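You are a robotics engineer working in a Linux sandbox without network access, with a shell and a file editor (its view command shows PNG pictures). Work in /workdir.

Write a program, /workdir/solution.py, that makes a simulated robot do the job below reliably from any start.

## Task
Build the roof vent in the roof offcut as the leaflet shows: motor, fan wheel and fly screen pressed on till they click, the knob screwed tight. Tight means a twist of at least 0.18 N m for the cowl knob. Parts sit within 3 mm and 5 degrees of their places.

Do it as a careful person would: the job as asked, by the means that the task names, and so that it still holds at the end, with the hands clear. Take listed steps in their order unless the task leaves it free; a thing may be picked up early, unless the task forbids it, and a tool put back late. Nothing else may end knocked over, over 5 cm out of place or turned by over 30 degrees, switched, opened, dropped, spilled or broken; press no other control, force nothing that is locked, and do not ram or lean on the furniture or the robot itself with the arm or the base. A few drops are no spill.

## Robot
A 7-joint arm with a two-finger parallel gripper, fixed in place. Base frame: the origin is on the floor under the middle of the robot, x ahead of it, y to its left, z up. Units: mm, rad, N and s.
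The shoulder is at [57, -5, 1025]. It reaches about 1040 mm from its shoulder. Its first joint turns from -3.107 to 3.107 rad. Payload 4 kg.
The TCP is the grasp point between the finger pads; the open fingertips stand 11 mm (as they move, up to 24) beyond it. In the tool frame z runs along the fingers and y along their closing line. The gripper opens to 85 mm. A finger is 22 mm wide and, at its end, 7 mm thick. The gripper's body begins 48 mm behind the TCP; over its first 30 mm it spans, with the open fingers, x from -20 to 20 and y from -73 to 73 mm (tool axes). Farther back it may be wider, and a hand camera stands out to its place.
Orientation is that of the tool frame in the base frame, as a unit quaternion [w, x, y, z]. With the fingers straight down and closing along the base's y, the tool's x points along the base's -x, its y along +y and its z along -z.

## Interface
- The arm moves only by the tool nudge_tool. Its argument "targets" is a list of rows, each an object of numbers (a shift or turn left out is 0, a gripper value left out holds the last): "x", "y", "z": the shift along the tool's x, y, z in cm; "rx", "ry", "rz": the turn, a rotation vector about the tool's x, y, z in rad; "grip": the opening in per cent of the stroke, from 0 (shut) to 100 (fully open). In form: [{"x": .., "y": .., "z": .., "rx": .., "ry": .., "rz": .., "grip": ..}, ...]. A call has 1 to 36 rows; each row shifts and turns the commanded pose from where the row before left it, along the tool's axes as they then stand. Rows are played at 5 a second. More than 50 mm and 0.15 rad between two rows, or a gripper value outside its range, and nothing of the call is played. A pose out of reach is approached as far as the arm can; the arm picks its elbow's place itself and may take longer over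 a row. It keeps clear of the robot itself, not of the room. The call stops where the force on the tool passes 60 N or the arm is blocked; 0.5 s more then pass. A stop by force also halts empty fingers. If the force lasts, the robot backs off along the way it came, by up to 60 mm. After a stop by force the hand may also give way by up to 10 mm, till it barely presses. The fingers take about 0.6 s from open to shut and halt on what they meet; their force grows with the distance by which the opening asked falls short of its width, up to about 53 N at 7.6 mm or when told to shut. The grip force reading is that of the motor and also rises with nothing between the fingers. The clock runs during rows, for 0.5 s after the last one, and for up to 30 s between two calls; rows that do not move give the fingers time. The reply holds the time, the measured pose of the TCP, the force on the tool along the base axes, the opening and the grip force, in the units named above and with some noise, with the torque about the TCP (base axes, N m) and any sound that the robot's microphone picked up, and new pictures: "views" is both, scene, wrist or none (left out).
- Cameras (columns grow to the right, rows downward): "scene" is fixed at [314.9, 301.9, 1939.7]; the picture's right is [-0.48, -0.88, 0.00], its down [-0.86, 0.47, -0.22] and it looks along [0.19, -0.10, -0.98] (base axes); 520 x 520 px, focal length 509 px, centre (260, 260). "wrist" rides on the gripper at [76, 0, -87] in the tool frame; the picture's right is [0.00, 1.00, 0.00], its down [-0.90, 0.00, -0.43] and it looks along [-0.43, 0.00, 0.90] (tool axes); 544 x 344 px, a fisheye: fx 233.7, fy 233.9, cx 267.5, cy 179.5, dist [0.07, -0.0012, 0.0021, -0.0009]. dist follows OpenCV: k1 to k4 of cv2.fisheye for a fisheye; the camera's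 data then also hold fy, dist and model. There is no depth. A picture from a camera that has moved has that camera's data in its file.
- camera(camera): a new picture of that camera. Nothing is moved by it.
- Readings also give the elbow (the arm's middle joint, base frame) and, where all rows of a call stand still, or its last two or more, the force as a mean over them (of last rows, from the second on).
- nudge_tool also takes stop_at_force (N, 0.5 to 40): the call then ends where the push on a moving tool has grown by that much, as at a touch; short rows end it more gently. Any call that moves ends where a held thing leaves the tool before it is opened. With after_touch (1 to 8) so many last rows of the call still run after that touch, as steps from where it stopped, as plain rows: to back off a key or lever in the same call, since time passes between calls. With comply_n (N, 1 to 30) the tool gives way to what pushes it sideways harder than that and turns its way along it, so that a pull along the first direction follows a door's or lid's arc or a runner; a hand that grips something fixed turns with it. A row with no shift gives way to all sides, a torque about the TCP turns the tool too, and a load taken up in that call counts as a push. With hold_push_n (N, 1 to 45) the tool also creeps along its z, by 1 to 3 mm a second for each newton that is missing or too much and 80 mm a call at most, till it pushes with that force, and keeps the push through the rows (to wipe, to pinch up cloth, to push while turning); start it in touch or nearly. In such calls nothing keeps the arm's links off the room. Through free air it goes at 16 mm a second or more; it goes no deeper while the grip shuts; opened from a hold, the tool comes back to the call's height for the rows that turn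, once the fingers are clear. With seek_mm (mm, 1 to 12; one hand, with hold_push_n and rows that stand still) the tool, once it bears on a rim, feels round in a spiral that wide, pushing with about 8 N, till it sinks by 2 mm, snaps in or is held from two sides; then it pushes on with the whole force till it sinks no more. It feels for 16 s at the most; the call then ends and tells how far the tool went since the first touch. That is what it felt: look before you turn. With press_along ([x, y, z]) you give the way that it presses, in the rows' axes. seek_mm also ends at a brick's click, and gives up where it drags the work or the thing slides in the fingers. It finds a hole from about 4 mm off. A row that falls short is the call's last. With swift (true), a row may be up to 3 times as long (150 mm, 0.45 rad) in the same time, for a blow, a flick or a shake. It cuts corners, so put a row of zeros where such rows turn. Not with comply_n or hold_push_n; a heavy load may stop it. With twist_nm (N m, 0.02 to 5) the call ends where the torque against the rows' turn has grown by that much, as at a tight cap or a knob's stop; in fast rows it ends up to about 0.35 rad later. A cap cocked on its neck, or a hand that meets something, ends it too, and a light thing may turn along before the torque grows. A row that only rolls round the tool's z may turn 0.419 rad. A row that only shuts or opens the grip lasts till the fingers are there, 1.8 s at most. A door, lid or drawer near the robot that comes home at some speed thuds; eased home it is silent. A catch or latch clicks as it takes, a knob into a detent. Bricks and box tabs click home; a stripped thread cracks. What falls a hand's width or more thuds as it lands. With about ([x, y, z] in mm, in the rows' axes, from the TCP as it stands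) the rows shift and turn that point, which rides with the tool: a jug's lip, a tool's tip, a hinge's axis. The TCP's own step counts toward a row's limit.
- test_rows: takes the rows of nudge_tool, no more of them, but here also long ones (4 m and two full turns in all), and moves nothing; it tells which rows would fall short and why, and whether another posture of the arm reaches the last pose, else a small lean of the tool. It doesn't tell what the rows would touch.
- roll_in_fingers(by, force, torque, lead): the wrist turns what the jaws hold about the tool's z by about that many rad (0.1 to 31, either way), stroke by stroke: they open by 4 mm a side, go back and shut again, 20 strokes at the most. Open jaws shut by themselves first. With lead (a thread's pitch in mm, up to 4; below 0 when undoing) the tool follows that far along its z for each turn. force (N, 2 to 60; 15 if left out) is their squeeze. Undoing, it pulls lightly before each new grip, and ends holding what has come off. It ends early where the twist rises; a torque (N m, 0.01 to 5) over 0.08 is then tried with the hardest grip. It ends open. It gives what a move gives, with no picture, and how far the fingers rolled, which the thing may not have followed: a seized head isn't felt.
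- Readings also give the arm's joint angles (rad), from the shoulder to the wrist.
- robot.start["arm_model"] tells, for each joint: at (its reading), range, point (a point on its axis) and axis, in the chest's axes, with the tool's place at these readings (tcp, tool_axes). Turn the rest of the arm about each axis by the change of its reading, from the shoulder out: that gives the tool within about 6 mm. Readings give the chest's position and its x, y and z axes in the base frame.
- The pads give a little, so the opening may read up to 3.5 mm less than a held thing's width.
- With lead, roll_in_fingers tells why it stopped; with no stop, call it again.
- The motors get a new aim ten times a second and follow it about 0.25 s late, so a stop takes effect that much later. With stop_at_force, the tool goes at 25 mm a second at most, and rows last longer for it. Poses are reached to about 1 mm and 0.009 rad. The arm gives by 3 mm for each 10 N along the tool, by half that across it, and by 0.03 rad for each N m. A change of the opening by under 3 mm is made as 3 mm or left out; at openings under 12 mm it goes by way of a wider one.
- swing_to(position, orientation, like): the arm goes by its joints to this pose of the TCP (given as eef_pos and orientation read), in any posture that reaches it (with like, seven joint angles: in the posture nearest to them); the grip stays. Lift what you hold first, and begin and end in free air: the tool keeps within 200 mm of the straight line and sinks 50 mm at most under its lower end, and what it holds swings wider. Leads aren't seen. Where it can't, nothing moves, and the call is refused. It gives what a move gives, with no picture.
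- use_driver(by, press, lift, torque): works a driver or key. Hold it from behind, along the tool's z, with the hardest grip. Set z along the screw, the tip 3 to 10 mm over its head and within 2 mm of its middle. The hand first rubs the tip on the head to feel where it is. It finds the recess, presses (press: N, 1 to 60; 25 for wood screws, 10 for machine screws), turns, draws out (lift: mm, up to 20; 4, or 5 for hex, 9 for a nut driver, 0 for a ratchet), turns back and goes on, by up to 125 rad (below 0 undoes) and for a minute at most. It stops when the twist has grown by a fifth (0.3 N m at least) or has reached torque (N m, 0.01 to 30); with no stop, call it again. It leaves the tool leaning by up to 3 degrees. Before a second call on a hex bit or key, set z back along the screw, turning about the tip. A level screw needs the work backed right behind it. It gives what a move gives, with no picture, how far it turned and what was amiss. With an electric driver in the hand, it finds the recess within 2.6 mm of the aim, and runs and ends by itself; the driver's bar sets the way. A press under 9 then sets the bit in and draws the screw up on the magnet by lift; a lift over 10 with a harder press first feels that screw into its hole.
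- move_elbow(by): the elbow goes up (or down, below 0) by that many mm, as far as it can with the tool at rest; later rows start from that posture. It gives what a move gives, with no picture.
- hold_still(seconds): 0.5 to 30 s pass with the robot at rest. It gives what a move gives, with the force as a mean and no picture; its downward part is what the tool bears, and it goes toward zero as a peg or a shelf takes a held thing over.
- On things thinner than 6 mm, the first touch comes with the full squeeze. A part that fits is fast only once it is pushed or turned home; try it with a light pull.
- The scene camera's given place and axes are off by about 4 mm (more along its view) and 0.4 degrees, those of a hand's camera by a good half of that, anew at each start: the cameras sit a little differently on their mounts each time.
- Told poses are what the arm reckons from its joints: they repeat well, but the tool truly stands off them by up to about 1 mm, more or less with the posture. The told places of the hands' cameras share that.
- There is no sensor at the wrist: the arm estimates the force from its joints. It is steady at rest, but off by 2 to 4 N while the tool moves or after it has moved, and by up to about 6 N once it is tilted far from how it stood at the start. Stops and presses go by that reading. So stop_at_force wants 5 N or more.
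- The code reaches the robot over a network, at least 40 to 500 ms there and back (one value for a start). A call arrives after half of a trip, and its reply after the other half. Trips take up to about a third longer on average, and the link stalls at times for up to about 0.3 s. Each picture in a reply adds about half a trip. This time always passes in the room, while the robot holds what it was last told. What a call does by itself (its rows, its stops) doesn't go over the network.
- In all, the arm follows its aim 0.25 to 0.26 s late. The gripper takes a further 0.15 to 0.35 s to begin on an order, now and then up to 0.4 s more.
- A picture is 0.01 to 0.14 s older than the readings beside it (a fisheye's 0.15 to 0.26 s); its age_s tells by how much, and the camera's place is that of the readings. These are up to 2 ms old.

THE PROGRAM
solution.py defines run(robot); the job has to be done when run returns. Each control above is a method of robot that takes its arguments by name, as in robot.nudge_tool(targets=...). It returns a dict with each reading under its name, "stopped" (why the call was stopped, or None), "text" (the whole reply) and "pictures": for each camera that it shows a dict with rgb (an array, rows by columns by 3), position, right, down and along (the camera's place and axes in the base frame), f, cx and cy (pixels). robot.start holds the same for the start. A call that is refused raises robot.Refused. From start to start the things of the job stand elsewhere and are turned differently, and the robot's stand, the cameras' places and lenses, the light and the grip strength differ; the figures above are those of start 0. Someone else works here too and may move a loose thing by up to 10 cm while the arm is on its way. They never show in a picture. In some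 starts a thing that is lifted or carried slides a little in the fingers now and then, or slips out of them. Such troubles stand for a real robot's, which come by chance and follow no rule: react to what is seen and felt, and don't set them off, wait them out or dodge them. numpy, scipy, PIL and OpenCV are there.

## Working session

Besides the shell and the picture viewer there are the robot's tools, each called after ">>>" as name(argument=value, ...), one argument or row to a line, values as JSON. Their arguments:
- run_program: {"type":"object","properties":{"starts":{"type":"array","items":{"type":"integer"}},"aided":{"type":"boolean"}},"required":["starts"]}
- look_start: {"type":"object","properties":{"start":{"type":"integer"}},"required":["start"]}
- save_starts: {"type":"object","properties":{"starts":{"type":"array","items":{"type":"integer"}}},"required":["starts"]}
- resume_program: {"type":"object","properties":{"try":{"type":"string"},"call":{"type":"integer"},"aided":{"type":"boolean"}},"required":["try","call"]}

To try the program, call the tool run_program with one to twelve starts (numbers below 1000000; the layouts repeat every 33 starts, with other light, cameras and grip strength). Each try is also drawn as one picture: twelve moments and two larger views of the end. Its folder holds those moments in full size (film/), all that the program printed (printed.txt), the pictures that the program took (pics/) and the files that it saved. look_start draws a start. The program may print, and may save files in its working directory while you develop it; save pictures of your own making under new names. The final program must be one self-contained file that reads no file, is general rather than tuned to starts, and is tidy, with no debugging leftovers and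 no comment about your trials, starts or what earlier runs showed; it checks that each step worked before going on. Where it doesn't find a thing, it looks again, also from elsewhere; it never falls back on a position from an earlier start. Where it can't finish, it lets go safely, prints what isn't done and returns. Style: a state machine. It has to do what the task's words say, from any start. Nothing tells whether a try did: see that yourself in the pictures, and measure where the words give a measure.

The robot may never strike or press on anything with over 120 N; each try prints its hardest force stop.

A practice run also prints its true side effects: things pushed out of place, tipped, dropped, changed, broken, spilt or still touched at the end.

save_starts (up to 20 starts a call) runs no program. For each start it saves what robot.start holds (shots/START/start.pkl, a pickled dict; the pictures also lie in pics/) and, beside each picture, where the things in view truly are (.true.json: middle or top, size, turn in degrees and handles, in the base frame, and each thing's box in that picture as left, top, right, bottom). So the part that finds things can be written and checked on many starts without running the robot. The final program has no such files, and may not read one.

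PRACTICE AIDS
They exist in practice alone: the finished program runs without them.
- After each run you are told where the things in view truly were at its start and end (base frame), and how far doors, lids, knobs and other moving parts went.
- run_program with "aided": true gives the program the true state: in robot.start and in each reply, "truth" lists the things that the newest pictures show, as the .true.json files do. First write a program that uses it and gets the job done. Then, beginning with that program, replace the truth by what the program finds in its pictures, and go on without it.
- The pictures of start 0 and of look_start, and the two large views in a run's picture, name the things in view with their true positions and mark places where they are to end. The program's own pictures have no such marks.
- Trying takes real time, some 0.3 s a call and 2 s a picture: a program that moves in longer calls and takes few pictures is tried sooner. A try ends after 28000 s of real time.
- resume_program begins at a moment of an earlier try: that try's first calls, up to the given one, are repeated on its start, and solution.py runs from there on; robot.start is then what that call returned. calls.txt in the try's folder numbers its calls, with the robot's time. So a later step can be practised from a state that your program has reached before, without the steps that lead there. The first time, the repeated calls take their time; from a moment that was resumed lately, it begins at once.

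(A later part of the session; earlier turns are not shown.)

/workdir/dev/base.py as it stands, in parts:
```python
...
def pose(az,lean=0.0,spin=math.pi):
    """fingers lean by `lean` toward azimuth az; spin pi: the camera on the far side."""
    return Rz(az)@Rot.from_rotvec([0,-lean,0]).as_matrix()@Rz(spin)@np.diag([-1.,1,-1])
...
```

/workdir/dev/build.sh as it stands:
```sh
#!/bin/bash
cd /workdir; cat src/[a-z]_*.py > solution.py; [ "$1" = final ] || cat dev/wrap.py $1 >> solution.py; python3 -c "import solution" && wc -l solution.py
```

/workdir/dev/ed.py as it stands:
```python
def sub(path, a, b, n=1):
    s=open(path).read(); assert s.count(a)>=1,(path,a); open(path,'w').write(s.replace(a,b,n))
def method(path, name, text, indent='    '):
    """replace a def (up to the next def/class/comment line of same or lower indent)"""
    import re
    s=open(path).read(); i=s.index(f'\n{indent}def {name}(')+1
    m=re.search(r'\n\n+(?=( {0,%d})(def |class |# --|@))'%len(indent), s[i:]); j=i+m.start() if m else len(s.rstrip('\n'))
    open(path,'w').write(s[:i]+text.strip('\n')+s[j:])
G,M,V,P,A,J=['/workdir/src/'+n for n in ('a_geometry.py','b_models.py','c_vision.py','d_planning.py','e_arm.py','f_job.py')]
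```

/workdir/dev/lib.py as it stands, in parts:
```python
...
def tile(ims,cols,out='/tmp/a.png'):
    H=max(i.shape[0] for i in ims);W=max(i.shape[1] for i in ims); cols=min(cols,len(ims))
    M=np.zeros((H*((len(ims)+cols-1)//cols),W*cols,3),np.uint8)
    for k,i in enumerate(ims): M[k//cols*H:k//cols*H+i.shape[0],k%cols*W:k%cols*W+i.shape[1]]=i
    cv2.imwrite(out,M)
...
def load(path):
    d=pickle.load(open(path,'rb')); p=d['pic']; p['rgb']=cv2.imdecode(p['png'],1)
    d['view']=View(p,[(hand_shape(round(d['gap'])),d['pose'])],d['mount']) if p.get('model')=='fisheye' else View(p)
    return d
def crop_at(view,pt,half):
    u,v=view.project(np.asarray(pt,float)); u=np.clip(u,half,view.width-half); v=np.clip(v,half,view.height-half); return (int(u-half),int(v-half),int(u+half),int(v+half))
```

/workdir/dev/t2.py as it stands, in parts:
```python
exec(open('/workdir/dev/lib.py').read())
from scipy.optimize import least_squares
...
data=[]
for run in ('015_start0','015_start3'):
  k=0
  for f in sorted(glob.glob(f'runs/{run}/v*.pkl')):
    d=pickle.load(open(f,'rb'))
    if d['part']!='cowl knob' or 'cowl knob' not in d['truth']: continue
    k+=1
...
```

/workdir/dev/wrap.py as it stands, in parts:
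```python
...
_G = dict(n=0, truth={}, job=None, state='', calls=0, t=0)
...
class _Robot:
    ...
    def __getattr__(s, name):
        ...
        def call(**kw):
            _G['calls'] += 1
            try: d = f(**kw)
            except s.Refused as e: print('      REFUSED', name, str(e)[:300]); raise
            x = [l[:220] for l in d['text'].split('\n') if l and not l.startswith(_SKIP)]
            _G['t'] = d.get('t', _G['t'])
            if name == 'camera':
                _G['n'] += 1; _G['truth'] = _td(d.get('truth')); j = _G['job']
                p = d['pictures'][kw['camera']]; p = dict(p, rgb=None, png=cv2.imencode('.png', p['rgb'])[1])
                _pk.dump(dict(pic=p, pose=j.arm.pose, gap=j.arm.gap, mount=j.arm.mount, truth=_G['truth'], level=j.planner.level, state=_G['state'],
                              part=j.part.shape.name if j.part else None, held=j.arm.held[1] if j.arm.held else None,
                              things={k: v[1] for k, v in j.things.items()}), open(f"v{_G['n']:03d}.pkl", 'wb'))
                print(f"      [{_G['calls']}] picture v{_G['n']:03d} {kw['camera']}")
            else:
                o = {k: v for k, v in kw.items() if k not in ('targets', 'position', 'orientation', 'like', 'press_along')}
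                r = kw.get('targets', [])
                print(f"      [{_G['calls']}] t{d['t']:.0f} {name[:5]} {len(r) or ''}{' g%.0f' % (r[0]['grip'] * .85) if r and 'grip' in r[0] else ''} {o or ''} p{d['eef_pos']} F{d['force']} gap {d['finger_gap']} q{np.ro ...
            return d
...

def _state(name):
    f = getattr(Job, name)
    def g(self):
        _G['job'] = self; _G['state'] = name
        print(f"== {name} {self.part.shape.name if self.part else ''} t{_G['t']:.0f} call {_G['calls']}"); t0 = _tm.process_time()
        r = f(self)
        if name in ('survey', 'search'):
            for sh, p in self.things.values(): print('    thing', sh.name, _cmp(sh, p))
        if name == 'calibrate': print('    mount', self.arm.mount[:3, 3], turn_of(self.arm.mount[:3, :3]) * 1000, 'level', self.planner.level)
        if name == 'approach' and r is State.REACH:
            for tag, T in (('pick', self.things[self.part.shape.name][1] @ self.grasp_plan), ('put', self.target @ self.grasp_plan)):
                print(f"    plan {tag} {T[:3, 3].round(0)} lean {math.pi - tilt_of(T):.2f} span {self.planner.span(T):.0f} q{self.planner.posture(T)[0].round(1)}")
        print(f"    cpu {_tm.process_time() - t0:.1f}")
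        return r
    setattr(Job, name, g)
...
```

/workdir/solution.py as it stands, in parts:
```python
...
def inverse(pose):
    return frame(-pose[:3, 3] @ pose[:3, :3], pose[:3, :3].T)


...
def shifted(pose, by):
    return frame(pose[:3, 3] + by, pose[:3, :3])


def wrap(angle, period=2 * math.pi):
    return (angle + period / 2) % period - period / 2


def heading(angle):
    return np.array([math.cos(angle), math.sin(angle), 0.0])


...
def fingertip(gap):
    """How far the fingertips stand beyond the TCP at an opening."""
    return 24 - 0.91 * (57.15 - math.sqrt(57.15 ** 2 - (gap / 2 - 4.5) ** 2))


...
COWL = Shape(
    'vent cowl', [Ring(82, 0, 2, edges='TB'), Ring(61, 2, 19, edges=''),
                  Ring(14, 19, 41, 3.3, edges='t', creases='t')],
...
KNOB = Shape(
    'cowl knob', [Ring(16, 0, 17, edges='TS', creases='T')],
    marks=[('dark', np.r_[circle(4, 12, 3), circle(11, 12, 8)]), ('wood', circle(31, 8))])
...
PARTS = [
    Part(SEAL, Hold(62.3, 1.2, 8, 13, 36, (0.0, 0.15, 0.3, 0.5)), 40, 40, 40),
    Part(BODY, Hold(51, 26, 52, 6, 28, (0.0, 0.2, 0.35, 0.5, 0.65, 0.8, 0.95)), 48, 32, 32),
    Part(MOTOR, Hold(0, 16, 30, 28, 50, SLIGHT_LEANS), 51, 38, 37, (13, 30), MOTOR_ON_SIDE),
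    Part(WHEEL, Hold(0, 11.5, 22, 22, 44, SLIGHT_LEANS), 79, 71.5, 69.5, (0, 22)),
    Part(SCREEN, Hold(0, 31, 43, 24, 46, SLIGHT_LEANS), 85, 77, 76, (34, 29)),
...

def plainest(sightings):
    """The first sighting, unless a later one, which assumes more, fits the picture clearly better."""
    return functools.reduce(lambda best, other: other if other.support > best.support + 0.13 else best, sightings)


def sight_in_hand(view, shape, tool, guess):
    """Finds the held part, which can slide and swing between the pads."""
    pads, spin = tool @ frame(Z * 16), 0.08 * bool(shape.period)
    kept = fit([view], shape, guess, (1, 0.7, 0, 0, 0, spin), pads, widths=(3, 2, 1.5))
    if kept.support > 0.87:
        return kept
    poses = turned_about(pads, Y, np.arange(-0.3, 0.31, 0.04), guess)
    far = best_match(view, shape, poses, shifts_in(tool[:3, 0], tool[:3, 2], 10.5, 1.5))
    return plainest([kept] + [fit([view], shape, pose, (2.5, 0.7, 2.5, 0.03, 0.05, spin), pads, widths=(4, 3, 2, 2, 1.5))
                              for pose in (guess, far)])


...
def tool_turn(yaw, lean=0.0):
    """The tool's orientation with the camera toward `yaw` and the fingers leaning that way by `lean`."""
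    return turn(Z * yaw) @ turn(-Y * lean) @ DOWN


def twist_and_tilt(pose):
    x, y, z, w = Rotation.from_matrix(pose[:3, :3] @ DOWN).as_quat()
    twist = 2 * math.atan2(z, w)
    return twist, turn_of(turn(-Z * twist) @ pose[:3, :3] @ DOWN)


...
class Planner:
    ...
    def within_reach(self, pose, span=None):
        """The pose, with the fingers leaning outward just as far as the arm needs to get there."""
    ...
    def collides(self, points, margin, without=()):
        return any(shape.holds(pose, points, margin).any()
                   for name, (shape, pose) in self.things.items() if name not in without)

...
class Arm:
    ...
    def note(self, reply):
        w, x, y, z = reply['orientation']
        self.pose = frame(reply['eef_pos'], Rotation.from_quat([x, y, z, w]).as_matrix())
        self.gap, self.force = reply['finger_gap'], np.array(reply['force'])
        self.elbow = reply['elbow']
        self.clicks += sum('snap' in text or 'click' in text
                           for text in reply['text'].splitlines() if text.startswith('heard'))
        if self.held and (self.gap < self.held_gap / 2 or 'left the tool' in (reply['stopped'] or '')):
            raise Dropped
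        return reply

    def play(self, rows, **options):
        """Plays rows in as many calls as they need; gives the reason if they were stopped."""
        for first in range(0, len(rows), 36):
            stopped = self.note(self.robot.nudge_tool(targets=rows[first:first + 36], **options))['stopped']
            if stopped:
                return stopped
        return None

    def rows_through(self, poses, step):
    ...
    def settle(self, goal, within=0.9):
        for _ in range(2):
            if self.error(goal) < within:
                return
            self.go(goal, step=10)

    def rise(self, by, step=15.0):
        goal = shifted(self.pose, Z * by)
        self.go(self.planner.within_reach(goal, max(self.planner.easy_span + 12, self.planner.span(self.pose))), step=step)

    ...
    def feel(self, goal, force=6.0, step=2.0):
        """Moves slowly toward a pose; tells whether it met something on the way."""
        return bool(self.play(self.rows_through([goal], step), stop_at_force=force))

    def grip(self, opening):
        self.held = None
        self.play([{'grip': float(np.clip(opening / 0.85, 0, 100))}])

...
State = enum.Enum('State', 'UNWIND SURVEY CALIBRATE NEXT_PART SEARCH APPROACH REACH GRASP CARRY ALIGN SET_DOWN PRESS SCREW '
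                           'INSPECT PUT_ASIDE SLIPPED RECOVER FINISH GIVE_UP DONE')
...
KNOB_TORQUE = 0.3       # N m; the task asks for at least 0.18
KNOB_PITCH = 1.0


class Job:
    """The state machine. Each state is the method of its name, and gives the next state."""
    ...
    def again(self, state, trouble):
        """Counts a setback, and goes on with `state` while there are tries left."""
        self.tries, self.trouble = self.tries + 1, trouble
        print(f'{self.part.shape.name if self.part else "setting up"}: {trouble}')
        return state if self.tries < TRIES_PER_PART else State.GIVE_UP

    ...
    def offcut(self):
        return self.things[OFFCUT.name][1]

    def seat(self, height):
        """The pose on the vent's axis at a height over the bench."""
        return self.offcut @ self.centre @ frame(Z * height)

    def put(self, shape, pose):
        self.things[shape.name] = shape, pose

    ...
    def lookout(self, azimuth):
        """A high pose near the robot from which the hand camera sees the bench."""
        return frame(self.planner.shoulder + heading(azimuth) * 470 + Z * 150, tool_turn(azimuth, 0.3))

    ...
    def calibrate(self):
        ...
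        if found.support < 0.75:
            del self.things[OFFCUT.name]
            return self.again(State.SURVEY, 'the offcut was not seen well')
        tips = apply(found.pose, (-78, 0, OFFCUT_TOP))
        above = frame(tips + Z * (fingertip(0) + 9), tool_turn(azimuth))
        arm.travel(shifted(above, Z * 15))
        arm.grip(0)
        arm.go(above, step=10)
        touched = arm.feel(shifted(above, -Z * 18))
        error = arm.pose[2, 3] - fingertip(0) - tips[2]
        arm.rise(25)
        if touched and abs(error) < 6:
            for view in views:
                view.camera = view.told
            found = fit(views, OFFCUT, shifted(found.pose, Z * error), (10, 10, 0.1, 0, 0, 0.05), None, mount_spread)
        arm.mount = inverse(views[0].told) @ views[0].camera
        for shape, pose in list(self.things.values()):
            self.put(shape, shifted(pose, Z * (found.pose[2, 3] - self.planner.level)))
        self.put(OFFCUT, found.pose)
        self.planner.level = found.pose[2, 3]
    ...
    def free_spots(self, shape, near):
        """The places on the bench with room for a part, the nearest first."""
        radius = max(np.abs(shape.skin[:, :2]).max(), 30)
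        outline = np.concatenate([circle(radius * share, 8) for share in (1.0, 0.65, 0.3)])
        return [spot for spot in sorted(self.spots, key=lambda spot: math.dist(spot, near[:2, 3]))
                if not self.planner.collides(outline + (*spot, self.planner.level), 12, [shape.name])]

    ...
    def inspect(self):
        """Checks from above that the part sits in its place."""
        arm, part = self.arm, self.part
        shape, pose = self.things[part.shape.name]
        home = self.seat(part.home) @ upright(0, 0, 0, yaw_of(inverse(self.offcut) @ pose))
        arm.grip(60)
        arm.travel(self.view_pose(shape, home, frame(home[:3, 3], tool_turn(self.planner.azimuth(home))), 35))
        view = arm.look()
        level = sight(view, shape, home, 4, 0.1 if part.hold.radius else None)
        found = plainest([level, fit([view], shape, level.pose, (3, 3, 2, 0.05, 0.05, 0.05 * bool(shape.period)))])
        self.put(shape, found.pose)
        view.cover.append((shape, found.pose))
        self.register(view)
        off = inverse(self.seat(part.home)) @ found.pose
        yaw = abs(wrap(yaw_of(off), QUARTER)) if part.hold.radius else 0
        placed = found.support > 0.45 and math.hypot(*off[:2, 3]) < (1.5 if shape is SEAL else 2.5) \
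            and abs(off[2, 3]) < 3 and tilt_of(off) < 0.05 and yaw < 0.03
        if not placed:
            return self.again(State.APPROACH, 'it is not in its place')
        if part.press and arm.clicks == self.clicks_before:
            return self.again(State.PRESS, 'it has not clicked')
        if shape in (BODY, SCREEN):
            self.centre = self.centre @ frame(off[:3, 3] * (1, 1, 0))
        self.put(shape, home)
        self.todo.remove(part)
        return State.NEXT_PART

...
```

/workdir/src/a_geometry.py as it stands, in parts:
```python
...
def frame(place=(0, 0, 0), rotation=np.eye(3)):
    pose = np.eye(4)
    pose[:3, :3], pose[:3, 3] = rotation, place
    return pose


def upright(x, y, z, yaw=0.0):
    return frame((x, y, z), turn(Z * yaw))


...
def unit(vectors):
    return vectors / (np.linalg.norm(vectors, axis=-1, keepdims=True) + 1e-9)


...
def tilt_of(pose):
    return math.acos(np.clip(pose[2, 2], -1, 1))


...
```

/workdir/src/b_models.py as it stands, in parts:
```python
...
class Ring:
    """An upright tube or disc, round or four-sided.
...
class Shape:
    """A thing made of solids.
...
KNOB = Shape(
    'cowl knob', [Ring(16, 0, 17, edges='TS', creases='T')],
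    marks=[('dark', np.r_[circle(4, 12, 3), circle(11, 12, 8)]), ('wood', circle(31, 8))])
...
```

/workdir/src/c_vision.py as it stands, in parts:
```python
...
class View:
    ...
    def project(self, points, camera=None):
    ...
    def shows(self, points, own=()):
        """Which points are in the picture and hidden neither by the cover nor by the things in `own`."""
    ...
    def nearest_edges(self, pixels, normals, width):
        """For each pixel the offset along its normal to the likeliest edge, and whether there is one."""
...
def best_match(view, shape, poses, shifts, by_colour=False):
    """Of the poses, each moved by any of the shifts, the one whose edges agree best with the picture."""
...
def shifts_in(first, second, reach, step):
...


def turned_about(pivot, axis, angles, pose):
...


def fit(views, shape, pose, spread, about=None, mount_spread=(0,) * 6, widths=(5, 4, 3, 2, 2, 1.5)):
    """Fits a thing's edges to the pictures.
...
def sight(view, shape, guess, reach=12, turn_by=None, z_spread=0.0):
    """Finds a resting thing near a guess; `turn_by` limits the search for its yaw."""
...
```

```bash
cd /workdir; cat dev/t2.py; cat > dev/t3.py <<'EOF'
exec(open('/workdir/dev/lib.py').read())
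ims=[]
for run in ('015_start0','015_start3'):
    for f in sorted(glob.glob(f'runs/{run}/v*.pkl')):
        d=load(f)
        if d['part']!='cowl knob' or d['pic'].get('model')!='fisheye': continue
        t=d['truth'].get('cowl knob')
        if not t: continue
        v=d['view']; c=np.array(t['centre'])
        x0,y0,x1,y1=crop_at(v,c,55)
        im=v.picture['rgb'][y0:y1,x0:x1,::-1].astype(np.float32)
        im=(255*(im/255)**0.55).astype(np.uint8)
        im=cv2.resize(im,None,fx=2.6,fy=2.6,interpolation=cv2.INTER_CUBIC)
        cv2.putText(im,f[-8:-4]+' '+d['state'],(4,14),0,0.5,(0,255,255),1)
        ims.append(im)
print(len(ims))
tile(ims[:15],5)
EOF
python3 dev/t3.py
```

```text
exec(open('/workdir/dev/lib.py').read())
from scipy.optimize import least_squares
# measure strong edges along the picture's vertical centre line of the knob, in terms of (radius) at an assumed z
data=[]
for run in ('015_start0','015_start3'):
  k=0
  for f in sorted(glob.glob(f'runs/{run}/v*.pkl')):
    d=pickle.load(open(f,'rb'))
    if d['part']!='cowl knob' or 'cowl knob' not in d['truth']: continue
    k+=1
    t=d['truth']['cowl knob']
    if k>8 or t.get('tilt'): continue
    d=load(f); c=np.array(t['centre'])+((-1.2,0.5,-0.4) if run[-1]=='0' else (0,0.8,0))
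    data.append((d['view'],upright(*(c-Z*9.4)),d['state']))
class Near(Ring):
    def outline(s,eye):
        for p,t in Ring.outline(s,eye):
            k=(unit(p*(1,1,0))@unit(eye*(1,1,0)))>0.3
            yield p[k],t[k]
def score(r,zb,zt,rf,zf):
    sh=Shape('k',[Ring(r,zb,zt,edges='TBS'),Near(rf,zt,zf,edges='T',creases='T')])
    fs=[fit([v],sh,p,(1,1,0.4,0,0,0),widths=(3,2,1.5)) for v,p,_ in data]
    return np.mean([f.support for f in fs]),fs
p=[15.8,0.5,17.3,14.6,19]; best=score(*p)[0]
for st in (0.6,0.3,0.15):
  for rep in range(2):
    for i in range(5):
        for s in (-st,st):
            q=list(p); q[i]+=s; b=score(*q)[0]
            if b>best: best,p=b,q
  print(np.round(p,2),best)
for f,(v,p0,s) in zip(score(*p)[1],data): print(s,round(f.support,2),f.count,(f.pose-p0)[:3,3])
53
```

View /tmp/a.png

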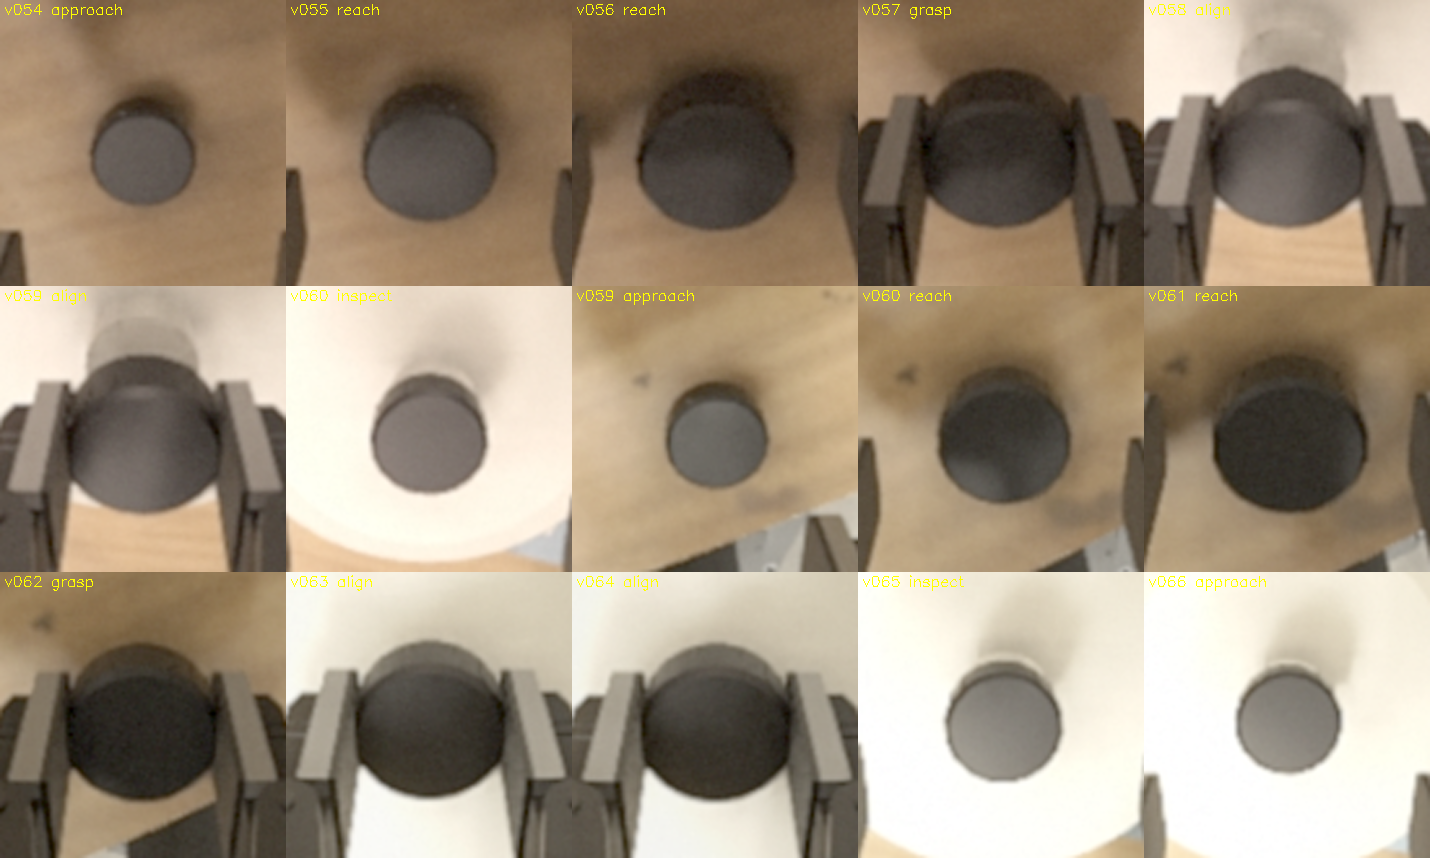

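```bash
cd /workdir; cat > dev/t2.py <<'EOF'
exec(open('/workdir/dev/lib.py').read())
from scipy.optimize import least_squares
groups=[]
def grp(run,ns,inhand=False):
    ds=[load(f'runs/{run}/v{n:03d}.pkl') for n in ns]
    off=np.array((-1.2,0.5,-0.4) if run[-1]=='0' else (0,0.8,0))
    groups.append((ds,np.array(ds[0]['truth']['cowl knob']['centre'])+off-Z*9.4))
grp('015_start0',[54,55,56]); grp('015_start3',[59,60,61]); grp('015_start0',[57]); grp('015_start0',[58]); grp('015_start0',[60]); grp('015_start3',[62])
# curves: near bottom, near crease, far top, flanks
def curves(p,c,eye):
    rb,zb,rc,zc,rt,zt=p
    a0=math.atan2(*(eye-c)[1::-1])
    out=[]
    for r,z,lo,hi in ((rb,zb,-0.9,0.9),(rc,zc,-0.8,0.8),(rt,zt,math.pi-0.9,math.pi+0.9)):
        a=a0+np.linspace(lo,hi,13)
        out.append((c+np.c_[r*np.cos(a),r*np.sin(a),np.full(13,z)],np.c_[-np.sin(a),np.cos(a),0*a]))
    return out
p=np.array([15.65,1.7,14.6,17.5,15.65,16.7])
x=np.r_[p,np.zeros(3*len(groups))]
for it in range(6):
    obs=[]
    for g,(ds,c) in enumerate(groups):
        for d in ds:
            v=d['view']; row=[]
            for P_,T_ in curves(x[:6],c+x[6+3*g:9+3*g],v.eye):
                px=v.project(P_); n=unit(v.project(P_+.3*T_)-px)[:,::-1]*(1,-1)
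                o,ok=v.nearest_edges(px,n,2.5); ok&=v.shows(P_)
                row.append((px+n*o[:,None],n,ok))
            obs.append((g,v,c,row))
    def res(x):
        r=[]
        for g,v,c,row in obs:
            for (P_,_),(px,n,ok) in zip(curves(x[:6],c+x[6+3*g:9+3*g],v.eye),row):
                r.append((((v.project(P_)-px)*n).sum(1))[ok])
        return np.r_[np.concatenate(r),x[6:]/0.12]
    s=least_squares(res,x,loss='soft_l1',f_scale=0.5); x=s.x
    print(x[:6],np.median(np.abs(s.fun)))
print(x[6:].reshape(-1,3))
for g,v,c,row in obs:
    print(g,[ (int(ok.sum()),round(float(np.median((((v.project(P_)-px)*n).sum(1))[ok])),2) if ok.any() else None) for (P_,_),(px,n,ok) in zip(curves(x[:6],c+x[6+3*g:9+3*g],v.eye),row)])
EOF
python3 dev/t2.py
```

```text
[15.64  3.21 14.03 17.01 16.46 15.92] 0.21455204895581043
[15.73  3.39 14.09 17.23 16.41 15.96] 0.22626187142352527
[15.77  3.51 14.12 17.34 16.41 15.96] 0.22559469887209888
[15.69  3.33 14.1  17.31 16.42 15.97] 0.22185578274466444
[15.75  3.44 14.12 17.31 16.41 15.96] 0.22676578794096516
[15.78  3.53 14.13 17.34 16.4  15.96] 0.21792819756464762
[[-0.24  0.23  0.48]
 [-0.56 -0.45  0.03]
 [ 0.21  0.37 -0.04]
 [ 0.06 -0.02 -0.04]
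 [ 0.27  0.03 -0.06]
 [-0.32  0.19  0.03]]
0 [(12, 0.1), (13, 0.01), (13, 0.03)]
0 [(12, -0.02), (10, -0.15), (13, 0.26)]
0 [(9, -0.14), (0, None), (13, 0.21)]
1 [(13, -0.12), (13, 0.13), (13, 0.14)]
1 [(13, 0.02), (8, -0.26), (13, 0.39)]
1 [(11, 0.5), (7, -0.08), (13, -0.07)]
2 [(13, 0.01), (4, 0.2), (13, 0.0)]
3 [(13, -0.1), (8, 0.08), (13, -0.1)]
4 [(13, -0.26), (13, 0.22), (13, -0.52)]
5 [(13, -0.22), (9, -0.3), (13, -0.09)]
```

```bash
cd /workdir; cat > dev/t3.py <<'EOF'
exec(open('/workdir/dev/lib.py').read())
for sol in ([Ring(15.8, 3.4, 16.3, edges='BS'), Ring(14.8, 0, 18.5, edges='T', creases='T')],
            [Ring(15.8, 3.4, 16.3, edges='BS'), Ring(14.8, 16.3, 18.5, edges='T', creases='T'),Ring(8,0,3.4,edges='')],
            [Ring(15.8, 3.4, 16.3, edges='BS'), Ring(15.0, 16.3, 18.3, edges='T', creases='T'),Ring(8,0,3.4,edges='')],):
  K=Shape('k',sol,marks=KNOB.marks)
  print()
  for run,ns in (('015_start0',range(54,61)),('015_start3',range(59,67))):
    for n in ns:
        d=load(f'runs/{run}/v{n:03d}.pkl'); t=d['truth']['cowl knob']
        off=np.array((-1.2,0.5,-0.4) if run[-1]=='0' else (0,0.8,0))
        c=np.array(t['centre'])+off-Z*9.4
        if d['held'] is not None:
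            if t['tilt']: continue
            g=upright(*c); v=d['view']; tool=d['pose']; pads=tool@frame(Z*16)
            kept=fit([v],K,g,(1,.7,0,0,0,0),pads,widths=(3,2,1.5))
            far=best_match(v,K,turned_about(pads,Y,np.arange(-.3,.31,.04),g),shifts_in(tool[:3,0],tool[:3,2],10.5,1.5))
            fs=[kept]+[fit([v],K,p,(2.5,.7,2.5,.03,.05,0),pads,widths=(4,3,2,2,1.5)) for p in (g,far)]
        else: fs=[sight(d['view'],K,upright(*c),4)]
        print(n,d['state'],[(round(f.support,2),f.count,(f.pose[:3,3]-c).round(1).tolist(),round(math.degrees(tilt_of(f.pose)),1)) for f in fs])
EOF
python3 dev/t3.py
```

```text
54 approach [(0.84, 62, [-0.6, 1.0, 0.0], 0.0)]
55 reach [(0.8, 61, [-0.7, 0.5, 0.0], 0.0)]
56 reach [(0.61, 61, [-0.4, 0.4, 0.0], 0.0)]
57 grasp [(0.7, 44, [0.4, 0.6, 0.0], 0.0), (0.71, 45, [-0.1, 0.7, -1.2], 1.3), (0.71, 45, [-0.3, 0.8, -1.5], 1.2)]
58 align [(0.8, 46, [0.2, -0.0, -0.0], 0.0), (0.86, 44, [-0.6, -0.2, -1.4], 0.5), (0.82, 44, [-1.0, -0.2, -1.9], 0.3)]
59 align [(0.68, 44, [0.0, -0.1, 0.0], 0.0), (0.86, 44, [-0.7, -0.2, -1.6], 0.7), (0.74, 46, [-2.9, -0.3, -2.7], 8.1)]
60 inspect [(0.9, 62, [0.1, 0.0, 0.0], 0.0)]
59 approach [(0.9, 62, [-0.8, -0.4, 0.0], 0.0)]
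60 reach [(0.65, 62, [-0.8, -0.2, 0.0], 0.0)]
61 reach [(0.66, 62, [-0.7, -0.7, 0.0], 0.0)]
62 grasp [(0.74, 50, [-0.5, 0.3, -0.1], 0.0), (0.74, 50, [-0.4, 0.3, -0.2], 1.0), (0.74, 50, [-0.4, 0.3, -0.5], 1.1)]
65 inspect [(0.89, 61, [-0.7, -0.6, 0.0], 0.0)]
66 approach [(0.92, 61, [-0.6, -0.4, 0.0], 0.0)]

54 approach [(0.84, 62, [-0.6, 1.0, 0.0], 0.0)]
55 reach [(0.8, 61, [-0.7, 0.5, 0.0], 0.0)]
56 reach [(0.61, 61, [-0.4, 0.4, 0.0], 0.0)]
57 grasp [(0.7, 44, [0.4, 0.6, 0.0], 0.0), (0.71, 45, [-0.1, 0.7, -1.2], 1.3), (0.71, 45, [-0.3, 0.8, -1.5], 1.2)]
58 align [(0.8, 46, [0.2, -0.0, -0.0], 0.0), (0.86, 44, [-0.6, -0.2, -1.4], 0.5), (0.82, 44, [-1.0, -0.2, -1.9], 0.3)]
59 align [(0.68, 44, [0.0, -0.1, 0.0], 0.0), (0.86, 44, [-0.7, -0.2, -1.6], 0.7), (0.74, 46, [-2.9, -0.3, -2.7], 8.1)]
60 inspect [(0.9, 62, [0.1, 0.0, 0.0], 0.0)]
59 approach [(0.9, 62, [-0.8, -0.4, 0.0], 0.0)]
60 reach [(0.65, 62, [-0.8, -0.2, 0.0], 0.0)]
61 reach [(0.66, 62, [-0.7, -0.7, 0.0], 0.0)]
62 grasp [(0.74, 50, [-0.5, 0.3, -0.1], 0.0), (0.74, 50, [-0.4, 0.3, -0.2], 1.0), (0.74, 50, [-0.4, 0.3, -0.5], 1.1)]
65 inspect [(0.89, 61, [-0.7, -0.6, 0.0], 0.0)]
66 approach [(0.92, 61, [-0.6, -0.4, 0.0], 0.0)]

54 approach [(0.82, 62, [-0.6, 1.1, 0.0], 0.0)]
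55 reach [(0.84, 61, [-0.8, 0.5, 0.0], 0.0)]
56 reach [(0.54, 61, [-0.5, 0.2, 0.0], 0.0)]
57 grasp [(0.59, 44, [0.4, 0.6, 0.0], 0.0), (0.73, 44, [-0.1, 0.8, -1.3], 1.4), (0.7, 44, [-0.2, 0.8, -1.5], 1.7)]
58 align [(0.71, 42, [0.1, 0.0, -0.0], 0.0), (0.81, 43, [-0.5, -0.2, -1.4], 1.2), (0.86, 44, [-2.3, -0.4, -2.3], 7.2)]
59 align [(0.61, 44, [-0.1, -0.1, -0.0], 0.0), (0.82, 44, [-0.6, -0.2, -1.6], 1.5), (0.72, 46, [-3.0, -0.3, -2.9], 7.2)]
60 inspect [(0.92, 62, [0.1, -0.0, 0.0], 0.0)]
59 approach [(0.9, 62, [-0.9, -0.3, 0.0], 0.0)]
60 reach [(0.68, 62, [-1.0, -0.7, 0.0], 0.0)]
61 reach [(0.59, 61, [-0.4, -0.4, 0.0], 0.0)]
62 grasp [(0.64, 47, [-0.5, 0.3, -0.1], 0.0), (0.74, 47, [-0.3, 0.3, -0.5], 2.1), (0.88, 49, [-0.3, 0.3, 6.8], 22.2)]
65 inspect [(0.92, 61, [-0.7, -0.6, 0.0], 0.0)]
66 approach [(0.9, 61, [-0.6, -0.4, 0.0], 0.0)]
```

```bash
cd /workdir; cat > /tmp/e.py <<'EOF'
exec(open('/workdir/dev/ed.py').read())
sub(M,"""'cowl knob', [Ring(16, 0, 17, edges='TS', creases='T')],""",
"""'cowl knob', [Ring(8, 0, 3.4, edges=''), Ring(15.8, 3.4, 16.3, edges='BS'), Ring(14.8, 16.3, 18.5, edges='T', creases='T')],""")
method(V,'plainest','''
def plainest(first, *others):
    """The first sighting, unless another fits the picture better by more than it departs from that one."""
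    def merit(other):
        change = inverse(first.pose) @ other.pose
        return other.support - 0.12 - 0.4 * tilt_of(change) - 0.006 * np.linalg.norm(change[:3, 3])

    best = max(others, key=merit)
    return best if merit(best) > first.support else first
''','')
sub(V,"""    return plainest([kept] + [fit([view], shape, pose, (2.5, 0.7, 2.5, 0.03, 0.05, spin), pads, widths=(4, 3, 2, 2, 1.5))
                              for pose in (guess, far)])""","""    return plainest(kept, *(fit([view], shape, pose, (2.5, 0.7, 2.5, 0.03, 0.05, spin), pads, widths=(4, 3, 2, 2, 1.5))
                            for pose in (guess, far)))""")
sub(J,"plainest([level, fit([view], shape, level.pose, (3, 3, 2, 0.05, 0.05, 0.05 * bool(shape.period)))])","plainest(level, fit([view], shape, level.pose, (3, 3, 2, 0.05, 0.05, 0.05 * bool(shape.period))))")
sub(J,"heading(azimuth) * 470 + Z * 150, tool_turn(azimuth, 0.3))","heading(azimuth) * 550 + Z * 135, tool_turn(azimuth, 0.5))")
sub(J,"""                if not self.planner.collides(outline + (*spot, self.planner.level), 12, [shape.name])]""",
"""                if math.dist(spot, self.offcut[:2, 3]) > 100
                and not self.planner.collides(outline + (*spot, self.planner.level), 12, [shape.name])]""")
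sub(J,"""        touched = arm.feel(shifted(above, -Z * 18))
        error = arm.pose[2, 3] - fingertip(0) - tips[2]
        arm.rise(25)
        if touched and abs(error) < 6:""","""        error = arm.touch_height(18) - tips[2]
        arm.rise(25)
        if abs(error) < 6:""")
sub(A,"""    def grip(self, opening):""",'''    def touch_height(self, depth):
        """The height of what the shut fingertips meet within that depth below them; -inf if there is nothing."""
        if not self.feel(shifted(self.pose, -Z * depth)):
            return -math.inf
        self.play(self.rows_through([shifted(self.pose, -Z * 3)], 10))
        height = self.pose[2, 3] - fingertip(0)
        self.play(self.rows_through([shifted(self.pose, Z * 5)], 10))
        return height

    def roll(self, angle, step, sink=0.0, **options):
        """Turns the tool about its axis, clockwise from above; gives how far it got and whether it was stopped."""
        count, before = math.ceil(abs(angle) / step), self.joints[6]
        stopped = self.play([{'rz': angle / count, 'z': sink / 10 / count}] * count + [{'x': 0.0}] * 2, **options)
        return self.joints[6] - before, bool(stopped)

    def grip(self, opening):''')
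sub(A,"""        self.elbow = reply['elbow']
""","""        self.elbow, self.joints, self.twist = reply['elbow'], reply['joint angles'], reply['wrist_torque'][2]
""")
EOF
python3 /tmp/e.py
cat >> dev/wrap.py <<'EOF'
EOF
python3 - <<'EOF'
exec(open('/workdir/dev/ed.py').read())
W='/workdir/dev/wrap.py'
sub(W,"""        r = f(self)
""","""        _pk.dump(_snap(self, name), open(f"s{_G['calls']:04d}_{name}.pkl", 'wb'))
        r = f(self)
""")
sub(W,"""def _state(name):""","""_NAMED = {k: v for k, v in list(globals().items()) if isinstance(v, Shape)}
def _enc(o):
    if isinstance(o, Shape): return ('shape!', next(k for k, v in _NAMED.items() if v is o))
    if isinstance(o, Part): return ('part!', PARTS.index(o))
    if isinstance(o, np.ndarray): return ('array!', o.tolist())
    if isinstance(o, np.generic): return o.item()
    if isinstance(o, dict): return {k: _enc(v) for k, v in o.items()}
    if isinstance(o, (list, tuple, set)): return (tuple if isinstance(o, tuple) else type(o))(_enc(v) for v in o)
    return o
def _dec(o):
    if isinstance(o, tuple) and len(o) == 2 and isinstance(o[0], str) and o[0].endswith('!'):
        return {'shape!': lambda v: _NAMED[v], 'part!': lambda v: PARTS[v], 'array!': np.array}[o[0]](o[1])
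    if isinstance(o, dict): return {k: _dec(v) for k, v in o.items()}
    if isinstance(o, (list, tuple, set)): return type(o)(_dec(v) for v in o)
    return o
def _snap(j, name):
    skip = ('robot', 'planner', 'arm')
    return dict(state=name, calls=_G['calls'], **{tag: _enc({k: v for k, v in vars(o).items() if k not in skip and not (o is j and k == 'things')})
                             for tag, o in (('job', j), ('arm', j.arm), ('planner', j.planner))})
def _resume(robot, snap, start):
    robot.start = dict(robot.start, **start)
    j = Job(robot)
    for tag, o in (('job', j), ('arm', j.arm), ('planner', j.planner)): vars(o).update(_dec(snap[tag]))
    j.things = j.planner.things; _G['calls'] = snap['calls']
    c = j.arm.clicks; h = j.arm.held; j.arm.held = None; j.arm.note(robot.start); j.arm.clicks = c; j.arm.held = h
    Job.unwind, keep = (lambda self: (setattr(Job, 'unwind', keep), State[snap['state'].upper()])[1]), Job.unwind
    return j

def _state(name):""")
sub(W,"""F{d['force']} gap""","""F{d['force']}{' T%.2f' % d['wrist_torque'][2] if _G['state'] in ('screw', 'unscrew') else ''} gap""")
EOF
cat > dev/resume.py <<'EOF'
"""resume.py RUN CALL [extra.py] : builds solution.py to go on from the state entered after that call"""
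import sys,glob,pickle,subprocess
run,call=sys.argv[1],int(sys.argv[2])
fs=sorted(glob.glob(f'/workdir/runs/{run}/s{call:04d}_*.pkl'),key=lambda f:'next_part' not in f); print(fs)
snap=pickle.load(open(fs[0],'rb'))
st=pickle.load(open('/workdir/shots/0/start.pkl','rb')) if False else None
s0=pickle.load(open('/workdir/shots/0/start.pkl','rb'))
start={'arm_model':{k:(v.tolist() if hasattr(v,'tolist') else v) for k,v in s0['arm_model'].items()}}
open('/tmp/res.py','w').write(f'''
inf = math.inf
_SNAP = {snap!r}
_START = {start!r}
def _run(robot):
    _resume(robot, _SNAP, _START).run()
'''+(open(sys.argv[3]).read() if len(sys.argv)>3 else ''))
subprocess.run(['/workdir/dev/build.sh','/tmp/res.py'])
EOF
python3 - <<'EOF'
import pickle
s0=pickle.load(open('/workdir/shots/0/start.pkl','rb')); print(s0['arm_model']); print([k for k in s0])
EOF
grep -n "" runs/015_start3/calls.txt | sed -n 240,268p | cut -c1-150
```

```text
{'at': [-0.49009, 0.20525, 0.22934, 1.19415, -0.04712, 1.74917, -2.43334], 'range': [[-3.05433, 3.05433], [-2.19911, 2.19911], [-3.05433, 3.05433], [0.03491, 2.53073], [-3.05433, 3.05433], [-2.04204, 2.04204], [-3.05433, 3.05433]], 'point': [[60.0, 0.0, -128.4], [57.5, -4.7, 0.0], [92.3, -30.6, 206.0], [134.3, -45.9, 411.6], [294.6, -174.3, 447.9], [374.0, -241.9, 466.5], [373.9, -241.6, 299.0]], 'axis': [[0.0, 0.0, 1.0], [0.4708, 0.8823, 0.0], [-0.1799, 0.096, -0.979], [0.6547, 0.7544, -0.0463], [-0.7488, 0.6391, -0.1755], [0.6492, 0.7606, 0.0], [0.0015, -0.0013, 1.0]], 'slides': [False, False, False, False, False, False, False], 'tcp': [373.7, -241.4, 157.0], 'tool_axes': [[-1.0, -0.0017, 0.0015], [-0.0017, 1.0, 0.0013], [-0.0015, 0.0013, -1.0]]}
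['stopped', 'text', 't', 'eef_pos', 'orientation', 'force', 'wrist_torque', 'finger_gap', 'gripper_force', 'joint angles', 'elbow', 'chest position', 'chest axes', 'pictures', 'arm_model']
240:240 445.9 s nudge_tool
241:241 447.7 s nudge_tool
242:242 449.6 s nudge_tool
243:243 450.1 s camera
244:244 451.9 s nudge_tool
245:245 456.9 s nudge_tool
246:246 457.4 s camera
247:247 460.1 s nudge_tool
248:248 460.5 s camera
249:249 462.2 s nudge_tool
250:250 463.9 s nudge_tool
251:251 464.4 s camera
252:252 466.1 s nudge_tool
253:253 468.3 s nudge_tool
254:254 470.1 s nudge_tool
255:255 470.6 s camera
256:256 476.4 s nudge_tool
257:257 476.8 s camera
258:258 478.7 s nudge_tool
259:259 479.2 s camera
260:260 480.9 s nudge_tool
261:261 482.7 s nudge_tool
262:262 484.7 s nudge_tool
263:263 492.4 s nudge_tool
264:264 494.3 s nudge_tool
265:265 495.7 s nudge_tool
266:266 498.2 s nudge_tool
267:267 563.8 s roll_in_fingers
268:268 624.8 s roll_in_fingers
```

```bash
cd /workdir; cat > /tmp/e.py <<'EOF'
exec(open('/workdir/dev/ed.py').read())
sub(A,"return self.joints[6] - before, bool(stopped)","return before - self.joints[6], bool(stopped)")
sub(J,"""KNOB_PITCH = 1.0
""","""KNOB_TURN = 6 * 2 * math.pi     # from the thread's start to the cowl
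STROKE = 5.2
""")
method(J,'screw','''
    def take_knob(self, twist, opening):
        """Lets go of the knob, turns the hand to that twist and grips it again."""
        arm, hold = self.arm, self.part.hold
        arm.grip(hold.width + 10)
        arm.roll(arm.joints[6] - twist, 0.4)
        place = self.seat(self.part.home + 3 + fingertip(hold.width))[:3, 3]
        tool = frame(place, tool_turn(twist_and_tilt(arm.pose)[0]))
        arm.settle(self.planner.within_reach(tool, self.planner.easy_span + 12))
        arm.grip(opening)

    def screw(self):
        """Turns the knob down its stud, stroke by stroke and with a light grip, till it bears."""
        arm, turned, stopped = self.arm, 0.0, False
        while not stopped and turned < KNOB_TURN + 2 * STROKE:
            self.take_knob(STROKE / 2, self.part.hold.width - 3)
            step = 0.4 if turned < KNOB_TURN - STROKE - 1 else 0.16
            angle, stopped = arm.roll(STROKE, step, 2.0, twist_nm=0.12)
            turned += angle
            print('turned', turned)
        self.take_knob(0, 0)
        bias = arm.twist
        for _ in range(12):
            arm.roll(0.04, 0.04)
            if abs(arm.twist - bias) > 0.4:
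                break
        arm.grip(60)
        arm.rise(30)
        return State.INSPECT
''')
EOF
python3 /tmp/e.py; dev/build.sh
cat > /tmp/mk.py <<'EOF'
exec(open('/workdir/dev/lib.py').read())
import solution as S
d=pickle.load(open('runs/015_start3/v058.pkl','rb')); d2=pickle.load(open('runs/015_start3/v059.pkl','rb')); print(d['state'],d['part'],d2['state'])
s0=pickle.load(open('/workdir/shots/3/start.pkl','rb'))
class R: start=s0; Refused=Exception
j=S.Job(R)
SH={s.name:s for s in (S.SEAL,S.BODY,S.MOTOR,S.WHEEL,S.SCREEN,S.COWL,S.KNOB,S.OFFCUT,S.LEAFLET)}
for k,v in d2['things'].items(): j.put(SH[k],v)
j.planner.level=d2['level']; j.arm.mount=d2['mount']; j.todo=[S.PARTS[-1]]; j.spots=[np.array([520.,0])]
j.centre=frame(inverse(j.offcut)[:3,:3]@(d2['things']['vent cowl']-j.offcut)[:3,3]*(1,1,0)); print(j.centre[:3,3])
S._G['calls']=243
pickle.dump(S._snap(j,'next_part'),open('runs/015_start3/s0243_next_part.pkl','wb'))
EOF
PYTHONPATH=/workdir python3 /tmp/mk.py; python3 dev/resume.py 015_start3 243
```

```text
1495 solution.py
[]Traceback (most recent call last):
  File "/tmp/mk.py", line 1, in <module>
    exec(open('/workdir/dev/lib.py').read())
    ~~~~^^^^^^^^^^^^^^^^^^^^^^^^^^^^^^^^^^^^
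  File "<string>", line 2, in <module>
  File "/workdir/src/a_geometry.py", line 14, in <module>
    import cv2
ModuleNotFoundError: No module named 'cv2'
Traceback (most recent call last):
  File "/workdir/dev/resume.py", line 5, in <module>
    snap=pickle.load(open(fs[0],'rb'))
                          ~~^^^
IndexError: list index out of range
```

>>> resume_program(
  try="015_start3",
  call=243,
  aided=true,
)

```text
start 3: the program ran to its end; ended at 458 s after 3 calls; force stops 0; side effects: none; picture: runs/016_start3/film.png
truly, at the start (base frame, mm): square seal middle [548.0, 403.0, 854.0], turned -162.0 degrees; vent body middle [853.0, 505.0, 876.0], turned 125.0 degrees; vent cowl middle [739.0, -147.0, 870.0], turned -82.0 degrees; fan motor middle [690.0, 339.0, 864.0], turned -34.0 degrees; fan wheel middle [498.0, 167.0, 861.0], turned 112.0 degrees; fly screen middle [551.0, -111.0, 886.0], turned -87.0 degrees; cowl knob middle [497.0, -209.0, 859.0], turned 129.0 degrees
truly, at the end (base frame, mm): vent body middle [716.0, 151.0, 908.0], turned 90.0 degrees; vent cowl middle [716.0, 152.0, 967.0], turned -60.0 degrees; roof offcut middle [715.0, 150.0, 870.0], turned -90.0 degrees; vent leaflet middle [949.0, 150.0, 983.0], turned -90.0 degrees
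== unwind  t0 call 0
      [1] t452 nudge 1 g85  p[716.4, 151.7, 1045.8] F[0.2, -0.3, 0.5] gap 85.1 q[0.3, 0.9, 0.3, 0.4, -0.2, 1.7, 0.1]  ['mean force: [0.18, -0.32, 0.53]']
      [2] t454 nudge 4  p[716.1, 151.5, 1161.0] F[0.6, 1.0, -0.6] gap 85.1 q[0.3, 0.8, 0.3, 0.4, -0.2, 1.7, 0.1]  
      [3] t458 swing   p[596.1, 124.4, 1160.0] F[0.5, 0.2, 0.9] gap 85.1 q[0.3, 0.2, 0.0, 1.4, -0.0, 1.1, 0.0]  
    cpu 0.0
== survey  t458 call 3
Traceback (most recent call last):
  File "solution.py", line 1493, in run
    try: _run(_Robot(robot))
         ~~~~^^^^^^^^^^^^^^^
  File "solution.py", line 1396, in run
    Job(robot).run()
    ~~~~~~~~~~~~~~^^
  File "solution.py", line 913, in run
    state = getattr(self, state.name.lower())()
  File "solution.py", line 1479, in g
    r = f(self)
  File "solution.py", line 1014, in survey
    scene = View(self.robot.start['pictures']['scene'])
                 ~~~~~~~~~~~~~~~~~~~~~~~~~~~~^^^^^^^^^
KeyError: 'scene'

END t 457.5 calls 3 pictures 0
```

```bash
cd /workdir; sed -i 's/^import solution as S/sys.path.insert(0,"\/workdir"); import solution as S/' /tmp/mk.py; python3 /tmp/mk.py && python3 dev/resume.py 015_start3 243
```

```text
inspect vent cowl approach
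[0.76 0.61 0.  ]
1501 solution.py
['/workdir/runs/015_start3/s0243_next_part.pkl']
```

>>> resume_program(
  try="015_start3",
  call=243,
  aided=true,
)

```text
start 3: the program ran to its end; ended at 935 s after 240 calls; force stops 0; side effects: none; picture: runs/017_start3/film.png
truly, at the start (base frame, mm): square seal middle [548.0, 403.0, 854.0], turned -162.0 degrees; vent body middle [853.0, 505.0, 876.0], turned 125.0 degrees; vent cowl middle [739.0, -147.0, 870.0], turned -82.0 degrees; fan motor middle [690.0, 339.0, 864.0], turned -34.0 degrees; fan wheel middle [498.0, 167.0, 861.0], turned 112.0 degrees; fly screen middle [551.0, -111.0, 886.0], turned -87.0 degrees; cowl knob middle [497.0, -209.0, 859.0], turned 129.0 degrees
truly, at the end (base frame, mm): vent body middle [716.0, 151.0, 908.0], turned 90.0 degrees; vent cowl middle [715.0, 151.0, 967.0], turned -60.0 degrees; cowl knob middle [716.0, 151.0, 1002.0], turned 27.0 degrees; roof offcut middle [715.0, 150.0, 870.0], turned -90.0 degrees; vent leaflet middle [949.0, 150.0, 983.0], turned -90.0 degrees
471] t916 nudge 3  p[715.7, 150.6, 1012.5] F[0.0, -0.8, -0.7] T-0.02 gap 31.7 q[0.3, 1.0, 0.3, 0.4, -0.3, 1.8, -0.1]  ['mean force: [-0.14, -0.91, -0.63]']
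      [472] t918 nudge 3  p[715.9, 150.3, 1012.7] F[-0.8, -0.4, -0.5] T-0.11 gap 31.7 q[0.3, 1.0, 0.3, 0.3, -0.3, 1.8, -0.1]  ['mean force: [-0.9, -0.44, -0.5]']
      [473] t919 nudge 3  p[716.1, 150.6, 1012.6] F[-0.6, -1.9, 0.2] T0.06 gap 31.7 q[0.3, 1.0, 0.3, 0.3, -0.3, 1.8, -0.2]  ['mean force: [-0.53, -1.72, 0.22]']
      [474] t921 nudge 3  p[716.2, 150.5, 1012.6] F[0.0, -1.3, 0.1] T-0.08 gap 31.7 q[0.3, 1.0, 0.3, 0.3, -0.3, 1.8, -0.2]  ['mean force: [0.03, -1.56, 0.11]']
      [475] t922 nudge 3  p[716.1, 150.5, 1012.7] F[-0.4, -1.6, 0.2] T-0.02 gap 31.7 q[0.3, 1.0, 0.3, 0.3, -0.3, 1.8, -0.3]  ['mean force: [-0.42, -1.4, 0.13]']
      [476] t924 nudge 3  p[716.2, 150.5, 1012.6] F[-0.7, -0.5, -0.1] T-0.02 gap 31.7 q[0.3, 1.0, 0.3, 0.3, -0.3, 1.8, -0.3]  ['mean force: [-0.7, -0.7, -0.07]']
      [477] t926 nudge 1 g60  p[715.8, 151.0, 1012.8] F[0.0, -0.1, 0.2] T-0.08 gap 60.1 q[0.3, 1.0, 0.3, 0.4, -0.3, 1.8, -0.3]  ['mean force: [-0.03, -0.21, 0.09]']
      [478] t927 nudge 3  p[715.5, 151.3, 1043.0] F[-0.6, 0.4, 0.0] T0.04 gap 60.5 q[0.3, 0.9, 0.3, 0.4, -0.3, 1.7, -0.3]  
    cpu 0.1
== inspect cowl knob t927 call 478
      [479] t928 nudge 1 g60  p[715.6, 151.0, 1042.6] F[-0.5, 0.4, -0.1] gap 60.1 q[0.3, 0.9, 0.3, 0.4, -0.3, 1.7, -0.3]  ['mean force: [-0.54, 0.35, -0.04]']
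      [480] t931 nudge 7  p[715.6, 151.2, 1065.1] F[-0.1, 0.2, 0.0] gap 60.1 q[0.3, 0.9, 0.3, 0.4, -0.2, 1.7, 0.1]  ['mean force: [-0.1, 0.43, -0.15]']
      [481] picture v049 wrist
    fit cowl knob sup 0.72/61 c[713.2 150.9 996.3] yaw 55.2 tilt 0.0 | true [716.0, 151.0, 1002.0] yaw 27.0 tilt 0 err [-2.8 -0.1 -5.7]
    fit cowl knob sup 0.87/61 c[ 714.6  151.1 1000.6] yaw 55.2 tilt 0.5 | true [716.0, 151.0, 1002.0] yaw 27.0 tilt 0 err [-1.4  0.1 -1.4]
    fit roof offcut sup 0.97/40 c[715.  150.9 870.1] yaw -0.1 tilt 0.0 | true [715.0, 150.0, 870.0] yaw -90.0 tilt 0 err [-0.   0.9  0.1]
cowl knob: it is not in its place
    cpu 0.2
== give_up cowl knob t931 call 481
      [482] t933 nudge 1 g60  p[715.7, 151.1, 1065.0] F[-0.2, 0.3, -0.1] gap 60.1 q[0.3, 0.9, 0.3, 0.4, -0.2, 1.7, 0.1]  ['mean force: [-0.16, 0.3, -0.08]']
      [483] t935 nudge 7  p[715.5, 150.9, 1145.1] F[-0.8, 0.6, 0.8] gap 60.1 q[0.3, 0.8, 0.3, 0.4, -0.2, 1.7, 0.1]  
    cpu 0.0
Not done (it is not in its place): cowl knob.
END t 935.1 calls 483 pictures 49
```

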